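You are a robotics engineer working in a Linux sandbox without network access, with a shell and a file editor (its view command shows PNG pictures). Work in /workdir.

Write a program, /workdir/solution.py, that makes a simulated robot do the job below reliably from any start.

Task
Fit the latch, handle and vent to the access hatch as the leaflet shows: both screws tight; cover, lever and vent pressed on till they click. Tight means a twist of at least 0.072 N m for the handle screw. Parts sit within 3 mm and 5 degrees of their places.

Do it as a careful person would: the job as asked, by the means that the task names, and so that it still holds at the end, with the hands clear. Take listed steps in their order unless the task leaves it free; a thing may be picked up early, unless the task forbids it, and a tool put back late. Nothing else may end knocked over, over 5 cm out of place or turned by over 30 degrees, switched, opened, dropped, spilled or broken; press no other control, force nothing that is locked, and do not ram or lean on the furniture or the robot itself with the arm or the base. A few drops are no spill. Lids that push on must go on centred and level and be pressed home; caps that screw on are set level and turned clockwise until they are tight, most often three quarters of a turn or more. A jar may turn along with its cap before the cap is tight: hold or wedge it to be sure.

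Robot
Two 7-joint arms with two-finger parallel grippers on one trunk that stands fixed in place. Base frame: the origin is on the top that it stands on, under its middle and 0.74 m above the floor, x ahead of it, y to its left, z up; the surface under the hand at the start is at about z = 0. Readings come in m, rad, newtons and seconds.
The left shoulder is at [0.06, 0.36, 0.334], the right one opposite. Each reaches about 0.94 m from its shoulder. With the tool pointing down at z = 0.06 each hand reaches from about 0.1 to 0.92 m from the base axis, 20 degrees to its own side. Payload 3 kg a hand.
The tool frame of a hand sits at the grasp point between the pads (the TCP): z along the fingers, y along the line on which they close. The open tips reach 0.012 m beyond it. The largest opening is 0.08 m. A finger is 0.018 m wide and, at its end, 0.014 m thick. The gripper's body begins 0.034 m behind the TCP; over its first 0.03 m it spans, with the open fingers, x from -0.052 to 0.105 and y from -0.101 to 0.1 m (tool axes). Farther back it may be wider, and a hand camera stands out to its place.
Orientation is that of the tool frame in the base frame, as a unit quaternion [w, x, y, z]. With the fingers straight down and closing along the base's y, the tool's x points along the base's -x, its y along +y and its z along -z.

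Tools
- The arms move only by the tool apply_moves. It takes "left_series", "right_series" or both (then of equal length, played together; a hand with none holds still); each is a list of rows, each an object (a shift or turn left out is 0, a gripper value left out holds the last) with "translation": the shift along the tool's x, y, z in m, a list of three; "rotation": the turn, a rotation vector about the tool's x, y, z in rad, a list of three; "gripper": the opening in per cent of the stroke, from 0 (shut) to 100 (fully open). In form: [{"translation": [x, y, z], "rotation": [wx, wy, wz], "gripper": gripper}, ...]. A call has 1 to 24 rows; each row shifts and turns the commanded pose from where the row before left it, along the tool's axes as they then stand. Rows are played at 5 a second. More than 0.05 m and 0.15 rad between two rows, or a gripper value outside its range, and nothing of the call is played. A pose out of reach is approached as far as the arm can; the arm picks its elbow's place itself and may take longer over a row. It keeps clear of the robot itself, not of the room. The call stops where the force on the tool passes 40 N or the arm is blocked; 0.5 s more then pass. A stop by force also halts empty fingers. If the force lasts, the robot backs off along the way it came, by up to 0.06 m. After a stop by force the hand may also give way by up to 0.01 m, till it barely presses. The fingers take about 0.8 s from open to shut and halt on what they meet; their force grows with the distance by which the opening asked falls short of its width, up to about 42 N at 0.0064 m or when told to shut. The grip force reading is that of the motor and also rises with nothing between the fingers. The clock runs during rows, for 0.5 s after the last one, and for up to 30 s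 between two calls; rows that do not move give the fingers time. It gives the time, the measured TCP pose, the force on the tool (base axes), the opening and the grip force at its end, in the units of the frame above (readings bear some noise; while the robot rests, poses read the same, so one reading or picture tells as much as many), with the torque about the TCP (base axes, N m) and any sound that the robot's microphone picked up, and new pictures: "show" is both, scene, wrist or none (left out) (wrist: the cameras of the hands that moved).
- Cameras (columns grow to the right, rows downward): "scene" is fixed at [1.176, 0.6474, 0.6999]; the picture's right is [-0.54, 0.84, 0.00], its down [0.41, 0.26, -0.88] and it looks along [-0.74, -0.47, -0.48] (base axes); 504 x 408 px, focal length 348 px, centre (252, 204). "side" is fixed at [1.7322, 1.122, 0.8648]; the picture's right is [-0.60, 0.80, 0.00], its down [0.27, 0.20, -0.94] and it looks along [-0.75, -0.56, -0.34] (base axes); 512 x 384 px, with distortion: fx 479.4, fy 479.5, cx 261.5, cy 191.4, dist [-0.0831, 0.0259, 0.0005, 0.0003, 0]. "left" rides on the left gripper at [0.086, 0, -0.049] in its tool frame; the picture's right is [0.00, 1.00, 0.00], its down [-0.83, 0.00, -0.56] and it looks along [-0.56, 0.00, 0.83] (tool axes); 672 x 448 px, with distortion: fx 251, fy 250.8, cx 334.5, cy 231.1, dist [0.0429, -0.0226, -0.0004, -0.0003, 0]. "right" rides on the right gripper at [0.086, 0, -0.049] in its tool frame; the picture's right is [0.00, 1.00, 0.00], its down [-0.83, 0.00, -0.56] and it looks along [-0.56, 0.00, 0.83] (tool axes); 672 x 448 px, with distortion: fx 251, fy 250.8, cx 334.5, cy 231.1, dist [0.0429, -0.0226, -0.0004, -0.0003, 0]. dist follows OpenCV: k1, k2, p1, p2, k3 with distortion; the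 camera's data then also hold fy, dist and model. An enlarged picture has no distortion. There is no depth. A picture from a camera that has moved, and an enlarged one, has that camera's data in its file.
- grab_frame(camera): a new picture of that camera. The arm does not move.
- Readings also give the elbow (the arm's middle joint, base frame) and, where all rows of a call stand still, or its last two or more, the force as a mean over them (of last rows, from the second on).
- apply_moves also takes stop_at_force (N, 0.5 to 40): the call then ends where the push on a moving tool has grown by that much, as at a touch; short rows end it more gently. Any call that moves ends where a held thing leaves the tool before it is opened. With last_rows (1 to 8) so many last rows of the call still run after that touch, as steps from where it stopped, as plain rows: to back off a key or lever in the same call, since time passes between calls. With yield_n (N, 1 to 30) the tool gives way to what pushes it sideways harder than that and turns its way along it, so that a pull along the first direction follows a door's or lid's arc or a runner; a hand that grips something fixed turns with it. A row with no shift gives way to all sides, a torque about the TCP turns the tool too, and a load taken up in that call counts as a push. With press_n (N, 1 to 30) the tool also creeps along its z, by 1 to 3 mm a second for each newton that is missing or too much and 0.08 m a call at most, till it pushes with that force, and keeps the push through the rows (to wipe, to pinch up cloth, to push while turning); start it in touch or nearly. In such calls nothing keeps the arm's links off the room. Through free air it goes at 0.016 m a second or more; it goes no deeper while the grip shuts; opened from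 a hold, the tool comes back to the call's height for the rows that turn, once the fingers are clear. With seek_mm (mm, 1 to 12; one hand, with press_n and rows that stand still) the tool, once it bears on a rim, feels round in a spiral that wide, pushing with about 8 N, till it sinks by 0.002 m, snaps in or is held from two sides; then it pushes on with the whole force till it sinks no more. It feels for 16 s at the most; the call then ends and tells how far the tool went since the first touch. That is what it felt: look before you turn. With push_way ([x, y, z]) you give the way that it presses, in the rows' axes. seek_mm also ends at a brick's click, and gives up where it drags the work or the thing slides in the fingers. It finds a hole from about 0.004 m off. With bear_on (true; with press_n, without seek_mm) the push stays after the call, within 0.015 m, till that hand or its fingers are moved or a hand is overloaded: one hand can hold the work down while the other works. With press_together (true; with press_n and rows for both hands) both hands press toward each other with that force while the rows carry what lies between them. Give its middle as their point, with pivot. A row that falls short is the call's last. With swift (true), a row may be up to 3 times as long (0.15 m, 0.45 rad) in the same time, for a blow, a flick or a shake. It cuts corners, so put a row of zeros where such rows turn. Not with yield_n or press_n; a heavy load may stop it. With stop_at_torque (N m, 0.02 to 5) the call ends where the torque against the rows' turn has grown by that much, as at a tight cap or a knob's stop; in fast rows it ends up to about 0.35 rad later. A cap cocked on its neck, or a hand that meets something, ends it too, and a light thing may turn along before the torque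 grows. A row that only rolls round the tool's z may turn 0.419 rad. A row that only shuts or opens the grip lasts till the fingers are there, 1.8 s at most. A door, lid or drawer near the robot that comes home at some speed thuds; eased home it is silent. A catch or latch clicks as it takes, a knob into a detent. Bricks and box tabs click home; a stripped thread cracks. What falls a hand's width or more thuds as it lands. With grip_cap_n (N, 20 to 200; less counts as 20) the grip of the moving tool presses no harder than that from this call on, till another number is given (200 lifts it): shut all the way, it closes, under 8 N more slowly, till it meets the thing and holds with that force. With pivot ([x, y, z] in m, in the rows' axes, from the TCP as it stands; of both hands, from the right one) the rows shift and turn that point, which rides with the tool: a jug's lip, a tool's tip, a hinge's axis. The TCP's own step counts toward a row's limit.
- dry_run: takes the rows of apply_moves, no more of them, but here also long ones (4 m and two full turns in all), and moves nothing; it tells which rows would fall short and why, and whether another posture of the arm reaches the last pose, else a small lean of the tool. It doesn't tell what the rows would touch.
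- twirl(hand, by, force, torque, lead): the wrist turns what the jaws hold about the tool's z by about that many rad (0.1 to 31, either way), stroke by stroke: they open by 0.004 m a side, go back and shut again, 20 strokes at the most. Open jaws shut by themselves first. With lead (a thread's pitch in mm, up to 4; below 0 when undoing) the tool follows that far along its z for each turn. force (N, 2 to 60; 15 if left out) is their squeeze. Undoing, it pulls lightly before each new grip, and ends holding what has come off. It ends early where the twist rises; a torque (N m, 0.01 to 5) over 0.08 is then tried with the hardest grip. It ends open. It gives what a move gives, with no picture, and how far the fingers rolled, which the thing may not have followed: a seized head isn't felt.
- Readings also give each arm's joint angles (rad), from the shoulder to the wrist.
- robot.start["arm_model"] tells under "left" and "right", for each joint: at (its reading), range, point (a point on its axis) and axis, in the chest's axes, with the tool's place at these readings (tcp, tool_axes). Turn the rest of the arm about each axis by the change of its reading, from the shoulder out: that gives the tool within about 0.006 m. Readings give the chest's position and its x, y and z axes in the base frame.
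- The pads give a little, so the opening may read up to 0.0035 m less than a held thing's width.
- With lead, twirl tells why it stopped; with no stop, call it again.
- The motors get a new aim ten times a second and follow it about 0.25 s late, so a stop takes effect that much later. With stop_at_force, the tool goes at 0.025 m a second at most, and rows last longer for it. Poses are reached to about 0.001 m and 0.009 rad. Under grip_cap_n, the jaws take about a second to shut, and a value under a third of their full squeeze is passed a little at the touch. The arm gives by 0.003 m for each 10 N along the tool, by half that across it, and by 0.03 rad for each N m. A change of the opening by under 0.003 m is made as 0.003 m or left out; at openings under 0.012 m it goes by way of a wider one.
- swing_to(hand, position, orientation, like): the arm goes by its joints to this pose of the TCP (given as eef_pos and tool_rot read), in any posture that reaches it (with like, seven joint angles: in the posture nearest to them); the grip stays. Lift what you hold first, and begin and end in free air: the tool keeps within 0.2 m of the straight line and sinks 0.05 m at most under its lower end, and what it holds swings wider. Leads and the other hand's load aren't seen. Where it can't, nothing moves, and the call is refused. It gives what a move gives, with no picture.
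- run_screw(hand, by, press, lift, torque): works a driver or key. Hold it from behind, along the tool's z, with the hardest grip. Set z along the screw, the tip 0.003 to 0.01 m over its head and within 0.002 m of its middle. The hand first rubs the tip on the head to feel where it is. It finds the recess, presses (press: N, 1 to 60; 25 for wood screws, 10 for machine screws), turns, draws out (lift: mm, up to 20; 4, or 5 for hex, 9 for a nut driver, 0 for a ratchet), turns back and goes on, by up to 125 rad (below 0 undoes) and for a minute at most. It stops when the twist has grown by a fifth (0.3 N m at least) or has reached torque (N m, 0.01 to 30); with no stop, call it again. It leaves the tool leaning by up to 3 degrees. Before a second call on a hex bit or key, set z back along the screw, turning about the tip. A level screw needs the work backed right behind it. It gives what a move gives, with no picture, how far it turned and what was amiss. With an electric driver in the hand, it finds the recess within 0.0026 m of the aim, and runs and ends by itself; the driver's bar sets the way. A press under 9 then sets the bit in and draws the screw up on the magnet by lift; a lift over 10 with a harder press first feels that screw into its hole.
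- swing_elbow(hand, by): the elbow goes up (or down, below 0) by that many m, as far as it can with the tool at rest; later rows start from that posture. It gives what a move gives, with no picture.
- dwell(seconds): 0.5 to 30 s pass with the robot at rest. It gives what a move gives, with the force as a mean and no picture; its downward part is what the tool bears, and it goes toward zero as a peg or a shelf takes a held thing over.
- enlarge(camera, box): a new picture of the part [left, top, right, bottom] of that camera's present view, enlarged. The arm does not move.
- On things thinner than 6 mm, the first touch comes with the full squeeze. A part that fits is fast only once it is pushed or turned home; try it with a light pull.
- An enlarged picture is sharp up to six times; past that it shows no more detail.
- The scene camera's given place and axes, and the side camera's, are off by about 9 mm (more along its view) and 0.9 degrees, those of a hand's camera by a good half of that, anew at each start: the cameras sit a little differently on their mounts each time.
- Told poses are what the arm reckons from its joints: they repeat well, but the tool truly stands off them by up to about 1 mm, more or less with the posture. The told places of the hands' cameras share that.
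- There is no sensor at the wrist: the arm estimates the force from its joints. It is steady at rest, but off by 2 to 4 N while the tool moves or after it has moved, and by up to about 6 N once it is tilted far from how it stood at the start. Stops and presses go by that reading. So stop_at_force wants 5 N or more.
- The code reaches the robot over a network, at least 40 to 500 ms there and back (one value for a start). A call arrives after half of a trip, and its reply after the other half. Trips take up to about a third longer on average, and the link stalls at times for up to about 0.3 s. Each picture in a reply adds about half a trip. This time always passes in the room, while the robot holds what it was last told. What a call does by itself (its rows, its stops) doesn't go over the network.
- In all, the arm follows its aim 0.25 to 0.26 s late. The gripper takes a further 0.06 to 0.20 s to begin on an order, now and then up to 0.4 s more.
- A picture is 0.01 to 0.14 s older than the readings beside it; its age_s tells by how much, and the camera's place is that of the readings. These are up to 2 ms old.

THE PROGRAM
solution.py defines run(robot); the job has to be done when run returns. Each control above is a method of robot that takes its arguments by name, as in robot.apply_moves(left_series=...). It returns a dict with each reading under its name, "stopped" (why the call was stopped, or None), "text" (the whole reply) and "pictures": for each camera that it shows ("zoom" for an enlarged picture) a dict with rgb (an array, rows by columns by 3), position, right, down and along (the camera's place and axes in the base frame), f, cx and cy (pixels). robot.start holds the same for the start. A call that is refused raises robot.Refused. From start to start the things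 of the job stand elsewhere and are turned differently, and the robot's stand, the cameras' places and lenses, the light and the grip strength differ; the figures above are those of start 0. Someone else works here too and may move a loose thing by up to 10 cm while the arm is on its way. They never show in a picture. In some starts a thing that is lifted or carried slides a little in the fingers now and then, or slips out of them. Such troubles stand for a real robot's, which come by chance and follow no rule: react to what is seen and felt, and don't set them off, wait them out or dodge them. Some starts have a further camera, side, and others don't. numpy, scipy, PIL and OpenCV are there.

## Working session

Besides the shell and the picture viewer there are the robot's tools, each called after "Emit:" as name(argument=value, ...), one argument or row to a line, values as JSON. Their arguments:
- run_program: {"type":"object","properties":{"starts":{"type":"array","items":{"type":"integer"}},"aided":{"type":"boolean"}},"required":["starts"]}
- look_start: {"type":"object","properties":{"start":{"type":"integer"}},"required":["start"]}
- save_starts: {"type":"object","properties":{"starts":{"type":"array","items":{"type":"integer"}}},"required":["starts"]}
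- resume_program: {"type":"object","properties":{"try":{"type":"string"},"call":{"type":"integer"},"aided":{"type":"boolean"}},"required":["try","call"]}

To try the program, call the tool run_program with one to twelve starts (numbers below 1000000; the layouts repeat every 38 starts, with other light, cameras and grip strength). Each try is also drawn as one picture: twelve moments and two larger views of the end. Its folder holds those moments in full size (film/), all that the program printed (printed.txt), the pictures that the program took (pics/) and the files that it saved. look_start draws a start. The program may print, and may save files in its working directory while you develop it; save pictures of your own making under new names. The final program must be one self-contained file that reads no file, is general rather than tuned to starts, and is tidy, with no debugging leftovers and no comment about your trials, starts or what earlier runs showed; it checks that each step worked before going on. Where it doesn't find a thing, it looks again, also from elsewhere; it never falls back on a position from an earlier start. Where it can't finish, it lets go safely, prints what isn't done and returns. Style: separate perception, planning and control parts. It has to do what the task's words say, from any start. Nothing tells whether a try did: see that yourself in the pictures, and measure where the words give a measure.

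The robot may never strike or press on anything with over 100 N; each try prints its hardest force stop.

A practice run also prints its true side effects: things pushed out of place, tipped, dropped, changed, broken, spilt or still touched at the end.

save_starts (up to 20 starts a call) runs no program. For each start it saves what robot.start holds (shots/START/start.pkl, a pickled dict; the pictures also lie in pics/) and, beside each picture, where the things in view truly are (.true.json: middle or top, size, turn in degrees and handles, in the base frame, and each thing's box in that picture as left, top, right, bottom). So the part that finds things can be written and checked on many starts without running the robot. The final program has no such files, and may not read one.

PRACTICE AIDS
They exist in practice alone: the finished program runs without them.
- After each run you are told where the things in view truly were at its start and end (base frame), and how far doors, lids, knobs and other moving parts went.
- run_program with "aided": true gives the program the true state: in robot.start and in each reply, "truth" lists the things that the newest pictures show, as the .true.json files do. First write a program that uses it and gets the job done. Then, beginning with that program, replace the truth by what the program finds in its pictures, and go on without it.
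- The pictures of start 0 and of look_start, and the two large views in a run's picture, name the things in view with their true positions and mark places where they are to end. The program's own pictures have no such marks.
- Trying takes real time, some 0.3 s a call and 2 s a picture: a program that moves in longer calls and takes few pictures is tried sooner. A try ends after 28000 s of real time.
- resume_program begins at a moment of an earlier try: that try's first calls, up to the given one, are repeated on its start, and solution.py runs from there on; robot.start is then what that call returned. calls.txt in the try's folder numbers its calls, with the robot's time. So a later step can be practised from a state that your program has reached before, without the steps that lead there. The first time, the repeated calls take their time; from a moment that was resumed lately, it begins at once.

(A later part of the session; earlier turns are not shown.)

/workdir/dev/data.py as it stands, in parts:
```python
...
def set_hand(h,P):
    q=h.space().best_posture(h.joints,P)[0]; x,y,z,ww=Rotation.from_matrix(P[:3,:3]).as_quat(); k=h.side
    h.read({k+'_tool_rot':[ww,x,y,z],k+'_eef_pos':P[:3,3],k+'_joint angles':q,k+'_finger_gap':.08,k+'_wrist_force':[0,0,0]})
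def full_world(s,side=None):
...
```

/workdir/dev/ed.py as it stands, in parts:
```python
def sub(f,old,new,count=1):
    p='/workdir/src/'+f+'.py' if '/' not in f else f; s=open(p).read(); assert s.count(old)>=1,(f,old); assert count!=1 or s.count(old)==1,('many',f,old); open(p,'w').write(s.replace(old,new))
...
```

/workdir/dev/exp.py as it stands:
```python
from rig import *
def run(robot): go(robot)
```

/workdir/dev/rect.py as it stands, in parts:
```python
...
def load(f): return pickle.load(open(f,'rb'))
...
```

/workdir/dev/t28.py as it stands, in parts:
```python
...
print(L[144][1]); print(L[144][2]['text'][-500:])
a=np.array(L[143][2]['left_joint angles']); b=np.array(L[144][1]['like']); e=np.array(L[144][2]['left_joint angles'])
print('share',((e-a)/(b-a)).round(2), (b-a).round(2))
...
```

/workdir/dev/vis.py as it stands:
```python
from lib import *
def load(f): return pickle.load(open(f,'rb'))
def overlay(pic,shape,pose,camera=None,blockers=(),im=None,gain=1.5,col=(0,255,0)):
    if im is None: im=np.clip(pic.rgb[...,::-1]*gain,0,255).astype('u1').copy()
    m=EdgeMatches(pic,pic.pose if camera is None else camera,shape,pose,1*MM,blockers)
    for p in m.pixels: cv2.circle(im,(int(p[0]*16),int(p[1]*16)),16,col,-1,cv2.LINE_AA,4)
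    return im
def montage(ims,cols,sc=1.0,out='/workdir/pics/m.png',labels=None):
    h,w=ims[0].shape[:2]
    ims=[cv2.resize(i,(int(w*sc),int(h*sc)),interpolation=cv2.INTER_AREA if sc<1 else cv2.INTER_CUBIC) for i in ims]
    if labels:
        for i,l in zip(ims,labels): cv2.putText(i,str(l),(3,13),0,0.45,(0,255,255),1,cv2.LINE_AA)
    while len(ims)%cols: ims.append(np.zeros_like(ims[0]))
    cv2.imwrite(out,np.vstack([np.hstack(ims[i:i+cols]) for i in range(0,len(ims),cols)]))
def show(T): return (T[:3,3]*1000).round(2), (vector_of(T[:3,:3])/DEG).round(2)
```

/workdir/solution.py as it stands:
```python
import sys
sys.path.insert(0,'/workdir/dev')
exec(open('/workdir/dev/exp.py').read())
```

```bash
cd /workdir; cat dev/t25.py; cat dev/t40.py dev/t41.py dev/h.py
```

```text
from data import *
# kinematic rehearsal of the whole job
def bx(w,p): return (apply(inverse(w.bench),p)*1000).round()[:2].astype(int).tolist()
lean=lambda r:'%.0f'%(np.arccos(min(1,-r.tool[2,2]))/DEG)
class Sim:
    def __init__(s,n): s.w,s.L,s.T=full_world(n); s.log=[]; s.w.is_surveyed=True
    def fix(s):
        for p in s.w.parts[4:6]: p.pose=resting_like(s.w,SCREW,p.pose)[0]
    def take(s,part,r):
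        s.L.load=(part.kind,r.held); s.L.opening=part.kind and grasps_of(part.kind).widths[r.grasp]-.001; part.pose=None
    def leave(s,part,r): part.pose=r.tool@r.held; s.L.load=None; s.L.opening=.08
    def park(s,part,keep_out,depth):
        places=list(parking_places(s.w,part,keep_out)); r=plan_fetch(s.L,part,lambda:places)
        if not r: s.log.append(f'[no park {part.name} {len(places)}]'); return False
        s.take(part,r); r=plan_putting(s.L,part,places)[0]; s.leave(part,r); s.log.append(f'park {part.name} {bx(s.w,part.middle)}'); return True
    def move_hatch(s,wishes):
        for path,way,keep in itertools.islice(plan_hatch_move(s.L,wishes),6):
            if all(s.park(p,keep,1) for p in way):
                d=inverse(s.w.bench)@path[-1]; d0=inverse(s.w.bench)@path[0]; s.log.append(f'HATCH {((d-d0)[:2,3]*1000).round()} {wrap(yaw_of(d)-yaw_of(d0))/DEG:.0f}'); s.w.move_hatch(path[-1]); return True
        s.log.append('[no hatch move]'); return False
    def make_way(s,part,seat):
        w=s.w; s.log.append('way:'+part.name); loose=[p for p in w.loose() if p is not part]
        if not best_transfer(seat): accesses,things=[seat_accesses(s.L,part,loose)[0][1]],loose
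        else: accesses,things=sources(s.L,part,[w.hatch,*w.riders(),*loose]),[w.hatch,*loose]
        sw=[swept_by(r,part.kind) for r in some_reaches(accesses)]; bl=[blockers_of(x,things) for x in sw]
        for x,b in sorted(zip(sw,bl),key=lambda o:len(o[1])+2*(w.hatch in o[1]))[:3]:
            if w.hatch in b and len(b)==1: return s.move_hatch([x for x,b in zip(sw,bl) if b==[w.hatch]])
            if b and all(s.park(p,x,1) for p in b if p is not w.hatch): return True
        s.log.append(f'[no way {len(sw)}]'); return False
    def run(s):
        w,L=s.w,s.L
        for part in w.parts:
            for attempt in range(7):
                if not leaves_seats_free(w,w.hatch.pose[None]).all() and not s.move_hatch([]): return False
                seat=Choice(seat_accesses(L,part)); places=functools.cache(lambda:rank_stopovers(L,part,seat)); r=best_transfer(seat) and plan_fetch(L,part,places,seat)
                if not r:
                    if not s.make_way(part,seat): s.log.append('FAIL '+part.name); return False
                    continue
                s.take(part,r); r2=plan_delivery(L,part); r2=r2 and (0,r2)
                if r2 and (difference(r2[1].tool@r2[1].held,seated_like(w,part,r2[1].tool@r2[1].held))[1]>.7 or part.kind is LEVER and not holds_neck(inverse(r2[1].held))):
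                    s.leave(part,r2[1]); s.log.append(f'<{lean(r)}/{lean(r2[1])}>'); continue
                if r2:
                    s.leave(part,r2[1]); part.pose=w.hatch.pose@part.seat.home; part.fitted=True
                    if part.kind in(SCREW,LEVER) or int(lean(r))>20: s.log.append(f'{part.name[:3]}:{lean(r)}/{lean(r2[1])}')
                    if part.kind is SCREW: part.pose=release_pose(w,part)
                    if part.name=='second screw':
                        for p in w.parts[4:6]: p.pose=w.hatch.pose@p.seat.home
                        d=w.driver; tr=best_transfer(Access(L,DRIVER,d.pose,20*MM,[d],-0.08*EZ,wanted=grasps_of(DRIVER).poses[:,2,2]<-0.999))
                        if not tr: s.log.append('FAIL driver')
                    if part.kind in Job.PRESSED:
                        hh,op=Job.PRESSED[part.kind]; top=part.pose@shift(z=hh+.012); sp=L.space(op,[part]); T=[frame(place_of(top),downward(yaw_of(top)+y)) for y in np.arange(12)*30*DEG]
                        o=cheapest(sp,L.joints,[(0,[moved(t,EZ*.05),t]) for t,g in zip(T,sp.hand_gaps([moved(t,EZ*.003) for t in T])) if g>.5*MM],3)
                        if len(o)<3: s.log.append(f'PRESS {part.name} {len(o)}')
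                    break
                r2=plan_putting(L,part,places())
                if not r2: s.log.append('FAIL stop '+part.name); return False
                s.leave(part,r2[0]); s.log.append(f'({part.name[:3]}:{lean(r)}/{lean(r2[0])})')
            else: s.log.append('FAIL loop '+part.name); return False
def save(n,S): pickle.dump([(t.pose,t.fitted) for t in S.w.things],open(f'/tmp/state{n}.pkl','wb'))
def state(n):
    S=Sim(n)
    for t,(p,f) in zip(S.w.things,pickle.load(open(f'/tmp/state{n}.pkl','rb'))): t.pose,t.fitted=p,f
    return S.w,S.L,S.T
if __name__=='__main__':
  for n in [int(a) for a in sys.argv[1:]]:
    t0=time.time(); S=Sim(n); S.fix(); r=S.run(); print(n,*S.log,'%.0fs'%(time.time()-t0),flush=True)
    if r is False: save(n,S)
from data import *
# why does an access fail?
def why(A,L,limit=400):
    c=collections.Counter(); ex={}
    rows=np.argsort(A.costs)[:limit]
    for row in rows:
        if A.costs[row]==np.inf: break
        tool=A.tools[row]; e=Space(L.world,L.arm,A.openings[row],None,A.without)
        J=L.arm.postures(tool)
        if not len(J): c['noik']+=1; continue
        J2=J[L.arm.slack(J)>0.1]
        if not len(J2): c['slack']+=1; continue
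        g=e.arm_gaps(J2)
        if g.max()<0: c['armgap']+=1; ex['armgap']=max(ex.get('armgap',-9),g.max()); continue
        r=A.reach(row)
        if r: c['ok']+=1; continue
        held=inverse(A.kind.symmetries[A.copy[row]]@A.grasps.poses[A.grasp[row]])
        out=A.way_out(e,tool); over=out and A.way_over(Space(L.world,L.arm,A.grasps.widths[A.grasp[row]],(A.kind,held),A.without),tool)
        if not out: c['noout']+=1
        elif not over: c['noover']+=1
        else:
            k='chain'+''.join('1' if len(e.postures(*ps)[0]) else '0' for ps in([out[-1]],[over[-1]],[*out[::-1],tool],[tool,*over])); c[k]+=1
    return dict(c),ex
if __name__=='__main__':
  for n in (21,6,8):
    w,L,T=full_world(n); w.is_surveyed=True
    print(n,L.side,'bench',show(w.bench))
    if n==21:
        sp=T['spindle']
        for A in itertools.islice(sources(L,sp),2): print(' src',why(A,L))
        print(' seat',why(seat_accesses(L,sp)[0][1],L,150))
    else:
        d=w.driver; A=Access(L,DRIVER,d.pose,20*MM,[d],-0.08*EZ,wanted=grasps_of(DRIVER).poses[:,2,2]<-0.999); print(len(A.costs),A.costs,why(A,L))
from t40 import *
def detail(space,J):
    arm=space.arm; links=arm.links(J); centres,tools=arm.spheres(links),links[:,7]@arm.tool
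    moving,lower,outer=arm.sphere_links>=2,arm.sphere_links<=2,arm.sphere_links>=5
    D=space.obstacles.distances(centres[:,moving])-arm.radii[moving,None]
    own=(np.linalg.norm(centres[:,outer,None]-centres[:,None,arm.sphere_links<=1],axis=-1)-arm.radii[outer,None]-arm.radii[arm.sphere_links<=1])
    in_tool=(centres[:,lower]-tools[:,None,:3,3])@tools[:,:3,:3]; hand=space.hand.distances(in_tool).min(-1)-arm.radii[lower]
    g=space.arm_gaps(J); i=np.argmax(g); s,o=np.unravel_index(np.argmin(D[i]),D[i].shape)
    return 'gap %.0f room %.0f (sphere %d obst %d at %s) own %.0f hand %.0f'%(g[i]/MM,D[i].min()/MM,s,o,(space.obstacles.poses[o,:3,3]*1000).round(),own[i].min()/MM,hand[i].min()/MM), J[i].round(2)
if __name__=='__main__':
  for n in (21,3):
    w,L,T=full_world(n); w.is_surveyed=True
    print(n,'bench',show(w.bench),'shoulder',L.arm.shoulder.round(3),'spindle',show(T['spindle'].pose))
    sp=T['spindle']; e=L.space(0.016,[sp]); top=place_of(sp.pose)+EZ*.027
    for lean in (0,15,30):
      for yaw in range(0,360,45):
        t=frame(top,downward(yaw*DEG+yaw_of(w.bench),lean*DEG)); J=L.arm.postures(t); J=J[L.arm.slack(J)>0.1]
        print(lean,yaw,'handgap %.0f'%(e.hand_gaps([t])[0]/MM),len(J),*(detail(e,J) if len(J) else ()))
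# dev harness: counting proxy, checkpoints, truth conversion
from vis import *
class Proxy:
    def __init__(s,robot,n0=0,verbose=False):
        s._r=robot; s.start=robot.start; s.Refused=robot.Refused; s.n=n0; s.truth={}; s.verbose=verbose; s.last=robot.start; s.note(robot.start)
    def note(s,r):
        for t in r.get('truth') or []:
            k=t['name']
            if k=='handle screw': continue
            s.truth[k]=t
        sc=[t for t in r.get('truth') or [] if t['name']=='handle screw']
        if sc: s.truth['screws']=sc
    def __getattr__(s,name):
        if name.startswith('_'): raise AttributeError(name)
        f=getattr(s._r,name)
        def call(**k):
            try: r=f(**k)
            except s.Refused as e:
                h=k.get('hand','left'); print('REFUSED',name,{a:np.round(b,3).tolist() if not isinstance(b,str) and a[-6:]!='series' else '' for a,b in k.items()},'from',s.last.get(h+'_joint angles'),s.last.get(h+'_eef_pos'),e); raise
            s.n+=1; s.note(r)
            with open('log.pkl','ab') as o: pickle.dump((s.n,name,k,{a:b for a,b in r.items() if a!='pictures'}),o)
            if 't' in r: s.last=r
            if s.verbose and name not in('enlarge',): print('   #',s.n,name,r.get('t'),r.get('stopped') or '',extra(r))
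            return r
        return call
import re
def extra(r):
    L=[l for l in r['text'].split('\n') if not re.match(r'(t:|left_|right_|left joints|right joints|chest|head|truth|stopped)',l.strip()) and l.strip()]
    return ' | '.join(L)[:400]
NAMES=dict(hatch='access hatch',latch='tubular latch',spindle='square spindle',cassette='spring cassette',plate='inner rose plate',cover='rose cover',lever='lever handle',vent='round vent',driver='electric cross screwdriver')
def tpose(n,t):
    c=t['centre']; y=t['yaw']*DEG
    if n=='hatch': return flat(c[0],c[1],0,y+np.pi)@shift(y=.0045)
    if n=='latch': return flat(c[0],c[1],0,y+np.pi)@shift(y=-.026)
    if n=='spindle': return flat(*c,y)
    if n=='lever': return flat(c[0],c[1],c[2]-.022,y+np.pi/2)@shift(x=-.051)
    if n=='driver': return flat(c[0],c[1],.006,y+np.pi)
    return flat(c[0],c[1],0,y)
def tline(t): return f"{t['name']}: {[round(x*1000) for x in t['centre']]} yaw {t['yaw']} tilt {t['tilt']} z {t['foot_top_z']}" if 'centre' in t and 'yaw' in t else str(t)[:200]
def keep(tag,pic):
    os.makedirs('my',exist_ok=True); pickle.dump(pic,open(f'my/{tag}.pkl','wb'))
    cv2.imwrite(f'my/{tag}.png',np.clip(pic.rgb[...,::-1]*1.4,0,255).astype('u1'))
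def checkpoint(tag,robot,state):
    os.makedirs('my',exist_ok=True)
    class P(pickle.Pickler):
        def persistent_id(s,o):
            if o is robot: return 'robot'
            if isinstance(o,Kind): return 'K'+o.name
            if isinstance(o,Seat): return 'S%d'%[x is o for x in SEATS].index(True)
    P(open(f'my/ck_{tag}.pkl','wb')).dump((robot.n,robot.truth,state)); print(' ck',tag,'call',robot.n)
def restore(path,robot):
    import lib
    class U(pickle.Unpickler):
        def persistent_load(s,p): return robot if p=='robot' else SEATS[int(p[1:])] if p[0]=='S' else getattr(lib,p[1:].upper())
    n,tr,state=U(open(path,'rb')).load(); robot.n=n; robot.truth.update(tr); return state
import json,glob
def zooms(d,m=None):
    out=[]
    for f in sorted(glob.glob(d+'/pics/*_zoom.json')):
        p=Picture(dict(json.load(open(f)),rgb=cv2.imread(f[:-4]+'png')[...,::-1]),m); p.name=os.path.basename(f)[:3]; out.append(p)
    return out
def job_at(d,k):
    class R: start=load('/workdir/shots/%d/start.pkl'%(int(d.split('start')[1])%38)); Refused=Exception
    return restore(d+f'/my/ck_{k}.pkl',Proxy(R))[0]
def zooms_by_call(d,job):
    calls=[int(l.split()[0]) for l in open(d+'/calls.txt') if 'enlarge' in l and l.split()[0].isdigit()]
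    F=sorted(glob.glob(d+'/pics/*_zoom.json'),key=lambda f:int(os.path.basename(f).split('_')[0]))
    off=np.median(getattr(job.hand,'camera_shifts',[np.zeros(3)]),0)
    class D(dict):
        def __missing__(s,c):
            f=F[calls.index(c)]; j=json.load(open(f)); j['position']=j['position']-off
            s[c]=Picture(dict(j,rgb=cv2.imread(f[:-4]+'png')[...,::-1]),job.hand.mount); return s[c]
    return D()
```

```bash
cd /workdir; cat dev/data.py dev/lib.py dev/ed.py; grep -h REFUSED runs/*/log.txt runs/*/printed.txt | sed 's/.*\] //' | sed 's/[0-9.]\+/N/g' | sort | uniq -c | sort -rn | head -20; cat src/*.py > solution.py; python3 -c "import solution; print('ok')"; cat > dev/t60.py <<'E'
from data import *
import glob,re
out=[]
for f in sorted(glob.glob('/workdir/runs/*/log.pkl')):
    o=open(f,'rb'); prev=None
    while True:
        try: n,name,k,r=pickle.load(o)
        except Exception: break
        if 'left_joint angles' not in r: continue
        side=k.get('hand') or ('left' if 'left_series' in k else 'right')
        out.append((f.split('/')[-2],n,name,side,np.array(r[side+'_joint angles']),np.array(r[side+'_eef_pos']),np.array(r[side+'_wrist_force']),r.get('stopped'),[l for l in r['text'].split('\n') if 'body' in l or 'itself' in l or 'short' in l], k.get('like')))
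pickle.dump(out,open('/tmp/mined.pkl','wb')); print(len(out))
c=collections.Counter(re.sub(r'[\d.]+','N',str((o[7],o[8]))) for o in out)
for k,v in c.most_common(): print(v,k[:300])
E
cd dev; python3 t60.py
```

```text
from lay import *
def dirs():
    out={}
    for f in sorted(glob.glob('/workdir/runs/*/data.pkl')):
        d=os.path.dirname(f); out[int(d.split('start')[1])%38]=d
    return out
KEYS='hatch driver latch spindle cassette plate screw0 screw1 cover lever vent'.split()
def load_data(d,mount=True):
    D=load(d+'/data.pkl'); z=sorted(glob.glob(d+'/pics/*_zoom.json')); D['m']=m=D['mount'].copy() if mount else np.eye(4)
    rd=lambda f:dict(json.load(open(f)),rgb=cv2.imread(f[:-4]+'png')[...,::-1])
    P=D['P']=collections.defaultdict(list)
    for (tag,n,side,tool,op),f in zip([p for p in D['pics'] if p[0]!='wide'],z):
        p=Picture(rd(f),m); p.tool=tool; p.in_the_way=hand_shape(op).placed(tool)[:9]; P[tag].append(p)
    for side in('left','right'):
        f=sorted(glob.glob(d+f'/pics/*_{side}.json'))[-1]; P['wide'].append(Picture(rd(f)))
    D['by']={t['name']:t for t in D['truth']}
    return D
def cal_data(s):
    d=dirs()[s]; D=load_data(d,False); c=load(d+'/cal.pkl'); D['m'][:]=c['mount']; D['dir']=d
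    w=D['w']=World(); w.bench=c['bench']; w.things=[Thing('hatch',HATCH,c['hatch']),Thing('driver',DRIVER,w.bench@DRIVER_IN_HOLDER)]
    return D
def set_hand(h,P):
    q=h.space().best_posture(h.joints,P)[0]; x,y,z,ww=Rotation.from_matrix(P[:3,:3]).as_quat(); k=h.side
    h.read({k+'_tool_rot':[ww,x,y,z],k+'_eef_pos':P[:3,3],k+'_joint angles':q,k+'_finger_gap':.08,k+'_wrist_force':[0,0,0]})
def full_world(s,side=None):
    d=dirs()[s]; c=load(d+'/cal.pkl'); F=load(d+'/found.pkl')
    class R: start=load(f'/workdir/shots/{s}/start.pkl')
    w=World(); H={k:Hand(R,k,w) for k in('left','right')}; w.bench=c['bench']
    T=dict(zip(KEYS,w.things)); T['hatch'].pose=c['hatch']; T['driver'].pose=w.bench@DRIVER_IN_HOLDER; T['spindle'].pose=w.bench@SPINDLE_IN_HOLDER
    for n,p in F.items(): T[n].pose=p
    main=side or('left' if abs(yaw_of(w.bench))<.3 else 'right'); o=H['right' if main=='left' else 'left']
    set_hand(o,plan_rest(o)); return w,H[main],T
import glob as _g
for _f in sorted(_g.glob('/workdir/src/*.py')):
    exec(compile(open(_f).read(),_f,'exec'))
import pickle,json,time,os,sys
np.set_printoptions(precision=4, suppress=True, linewidth=170)
def sub(f,old,new,count=1):
    p='/workdir/src/'+f+'.py' if '/' not in f else f; s=open(p).read(); assert s.count(old)>=1,(f,old); assert count!=1 or s.count(old)==1,('many',f,old); open(p,'w').write(s.replace(old,new))
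def between(f,a,b,new):
    p='/workdir/src/'+f+'.py' if '/' not in f else f; s=open(p).read(); i=s.index(a); j=len(s) if b is None else s.index(b,i+1); open(p,'w').write(s[:i]+new+s[j:])
    165 it found no way there; nothing moved
      1 null is not a number from N to N
ok
12163
11828 (None, [])
186 ("stopped in row N (left hand): the force on the tool changed by as much as was asked; the commanded pose now lies on the row's line, as far along as the tool got", [])
57 ("stopped in row N (right hand): the force on the tool changed by as much as was asked; the commanded pose now lies on the row's line, as far along as the tool got", [])
32 ('the twist has grown', [])
20 (None, ["left hand out of reach, approached as far as the arm can: row N (row N: the arm would meet the robot's body; short by N m and N rad)"])
8 ('stopped (left hand): the held thing left the tool; the commanded pose is now the measured one', [])
6 ('stopped in row N (left hand): the held thing left the tool; the commanded pose is now the measured one', [])
4 ('stopped in row N (right hand): the held thing left the tool; the commanded pose is now the measured one', [])
4 ('the bit has left its recess', [])
4 (None, ['left hand out of reach, approached as far as the arm can: row N (row N: the arm is stretched; short by N m and N rad)'])
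3 ('it turns freely and follows no thread', [])
3 ("stopped (left hand): the arm was blocked (arm near the robot's body); the commanded pose is now the measured one", ["stopped (left hand): the arm was blocked (arm near the robot's body); the commanded pose is now the measured one"])
2 ('stopped (right hand): the held thing left the tool; the commanded pose is now the measured one', [])
2 ('stopped in row N (left hand): the force on the tool passed its limit at N N (the readings are from after the stop); the commanded pose is now the measured one', [])
1 ('stopped (left hand): the force on the tool passed its limit at N N (the readings are from after the stop); the commanded pose is now the measured one', [])
1 ('the bit has found no recess', [])
1 ('the arm has no room here', [])
1 (None, ['left hand out of reach, approached as far as the arm can: row N (row N: joint N, N at its end (N is at the shoulder); short by N m and N rad)'])
```

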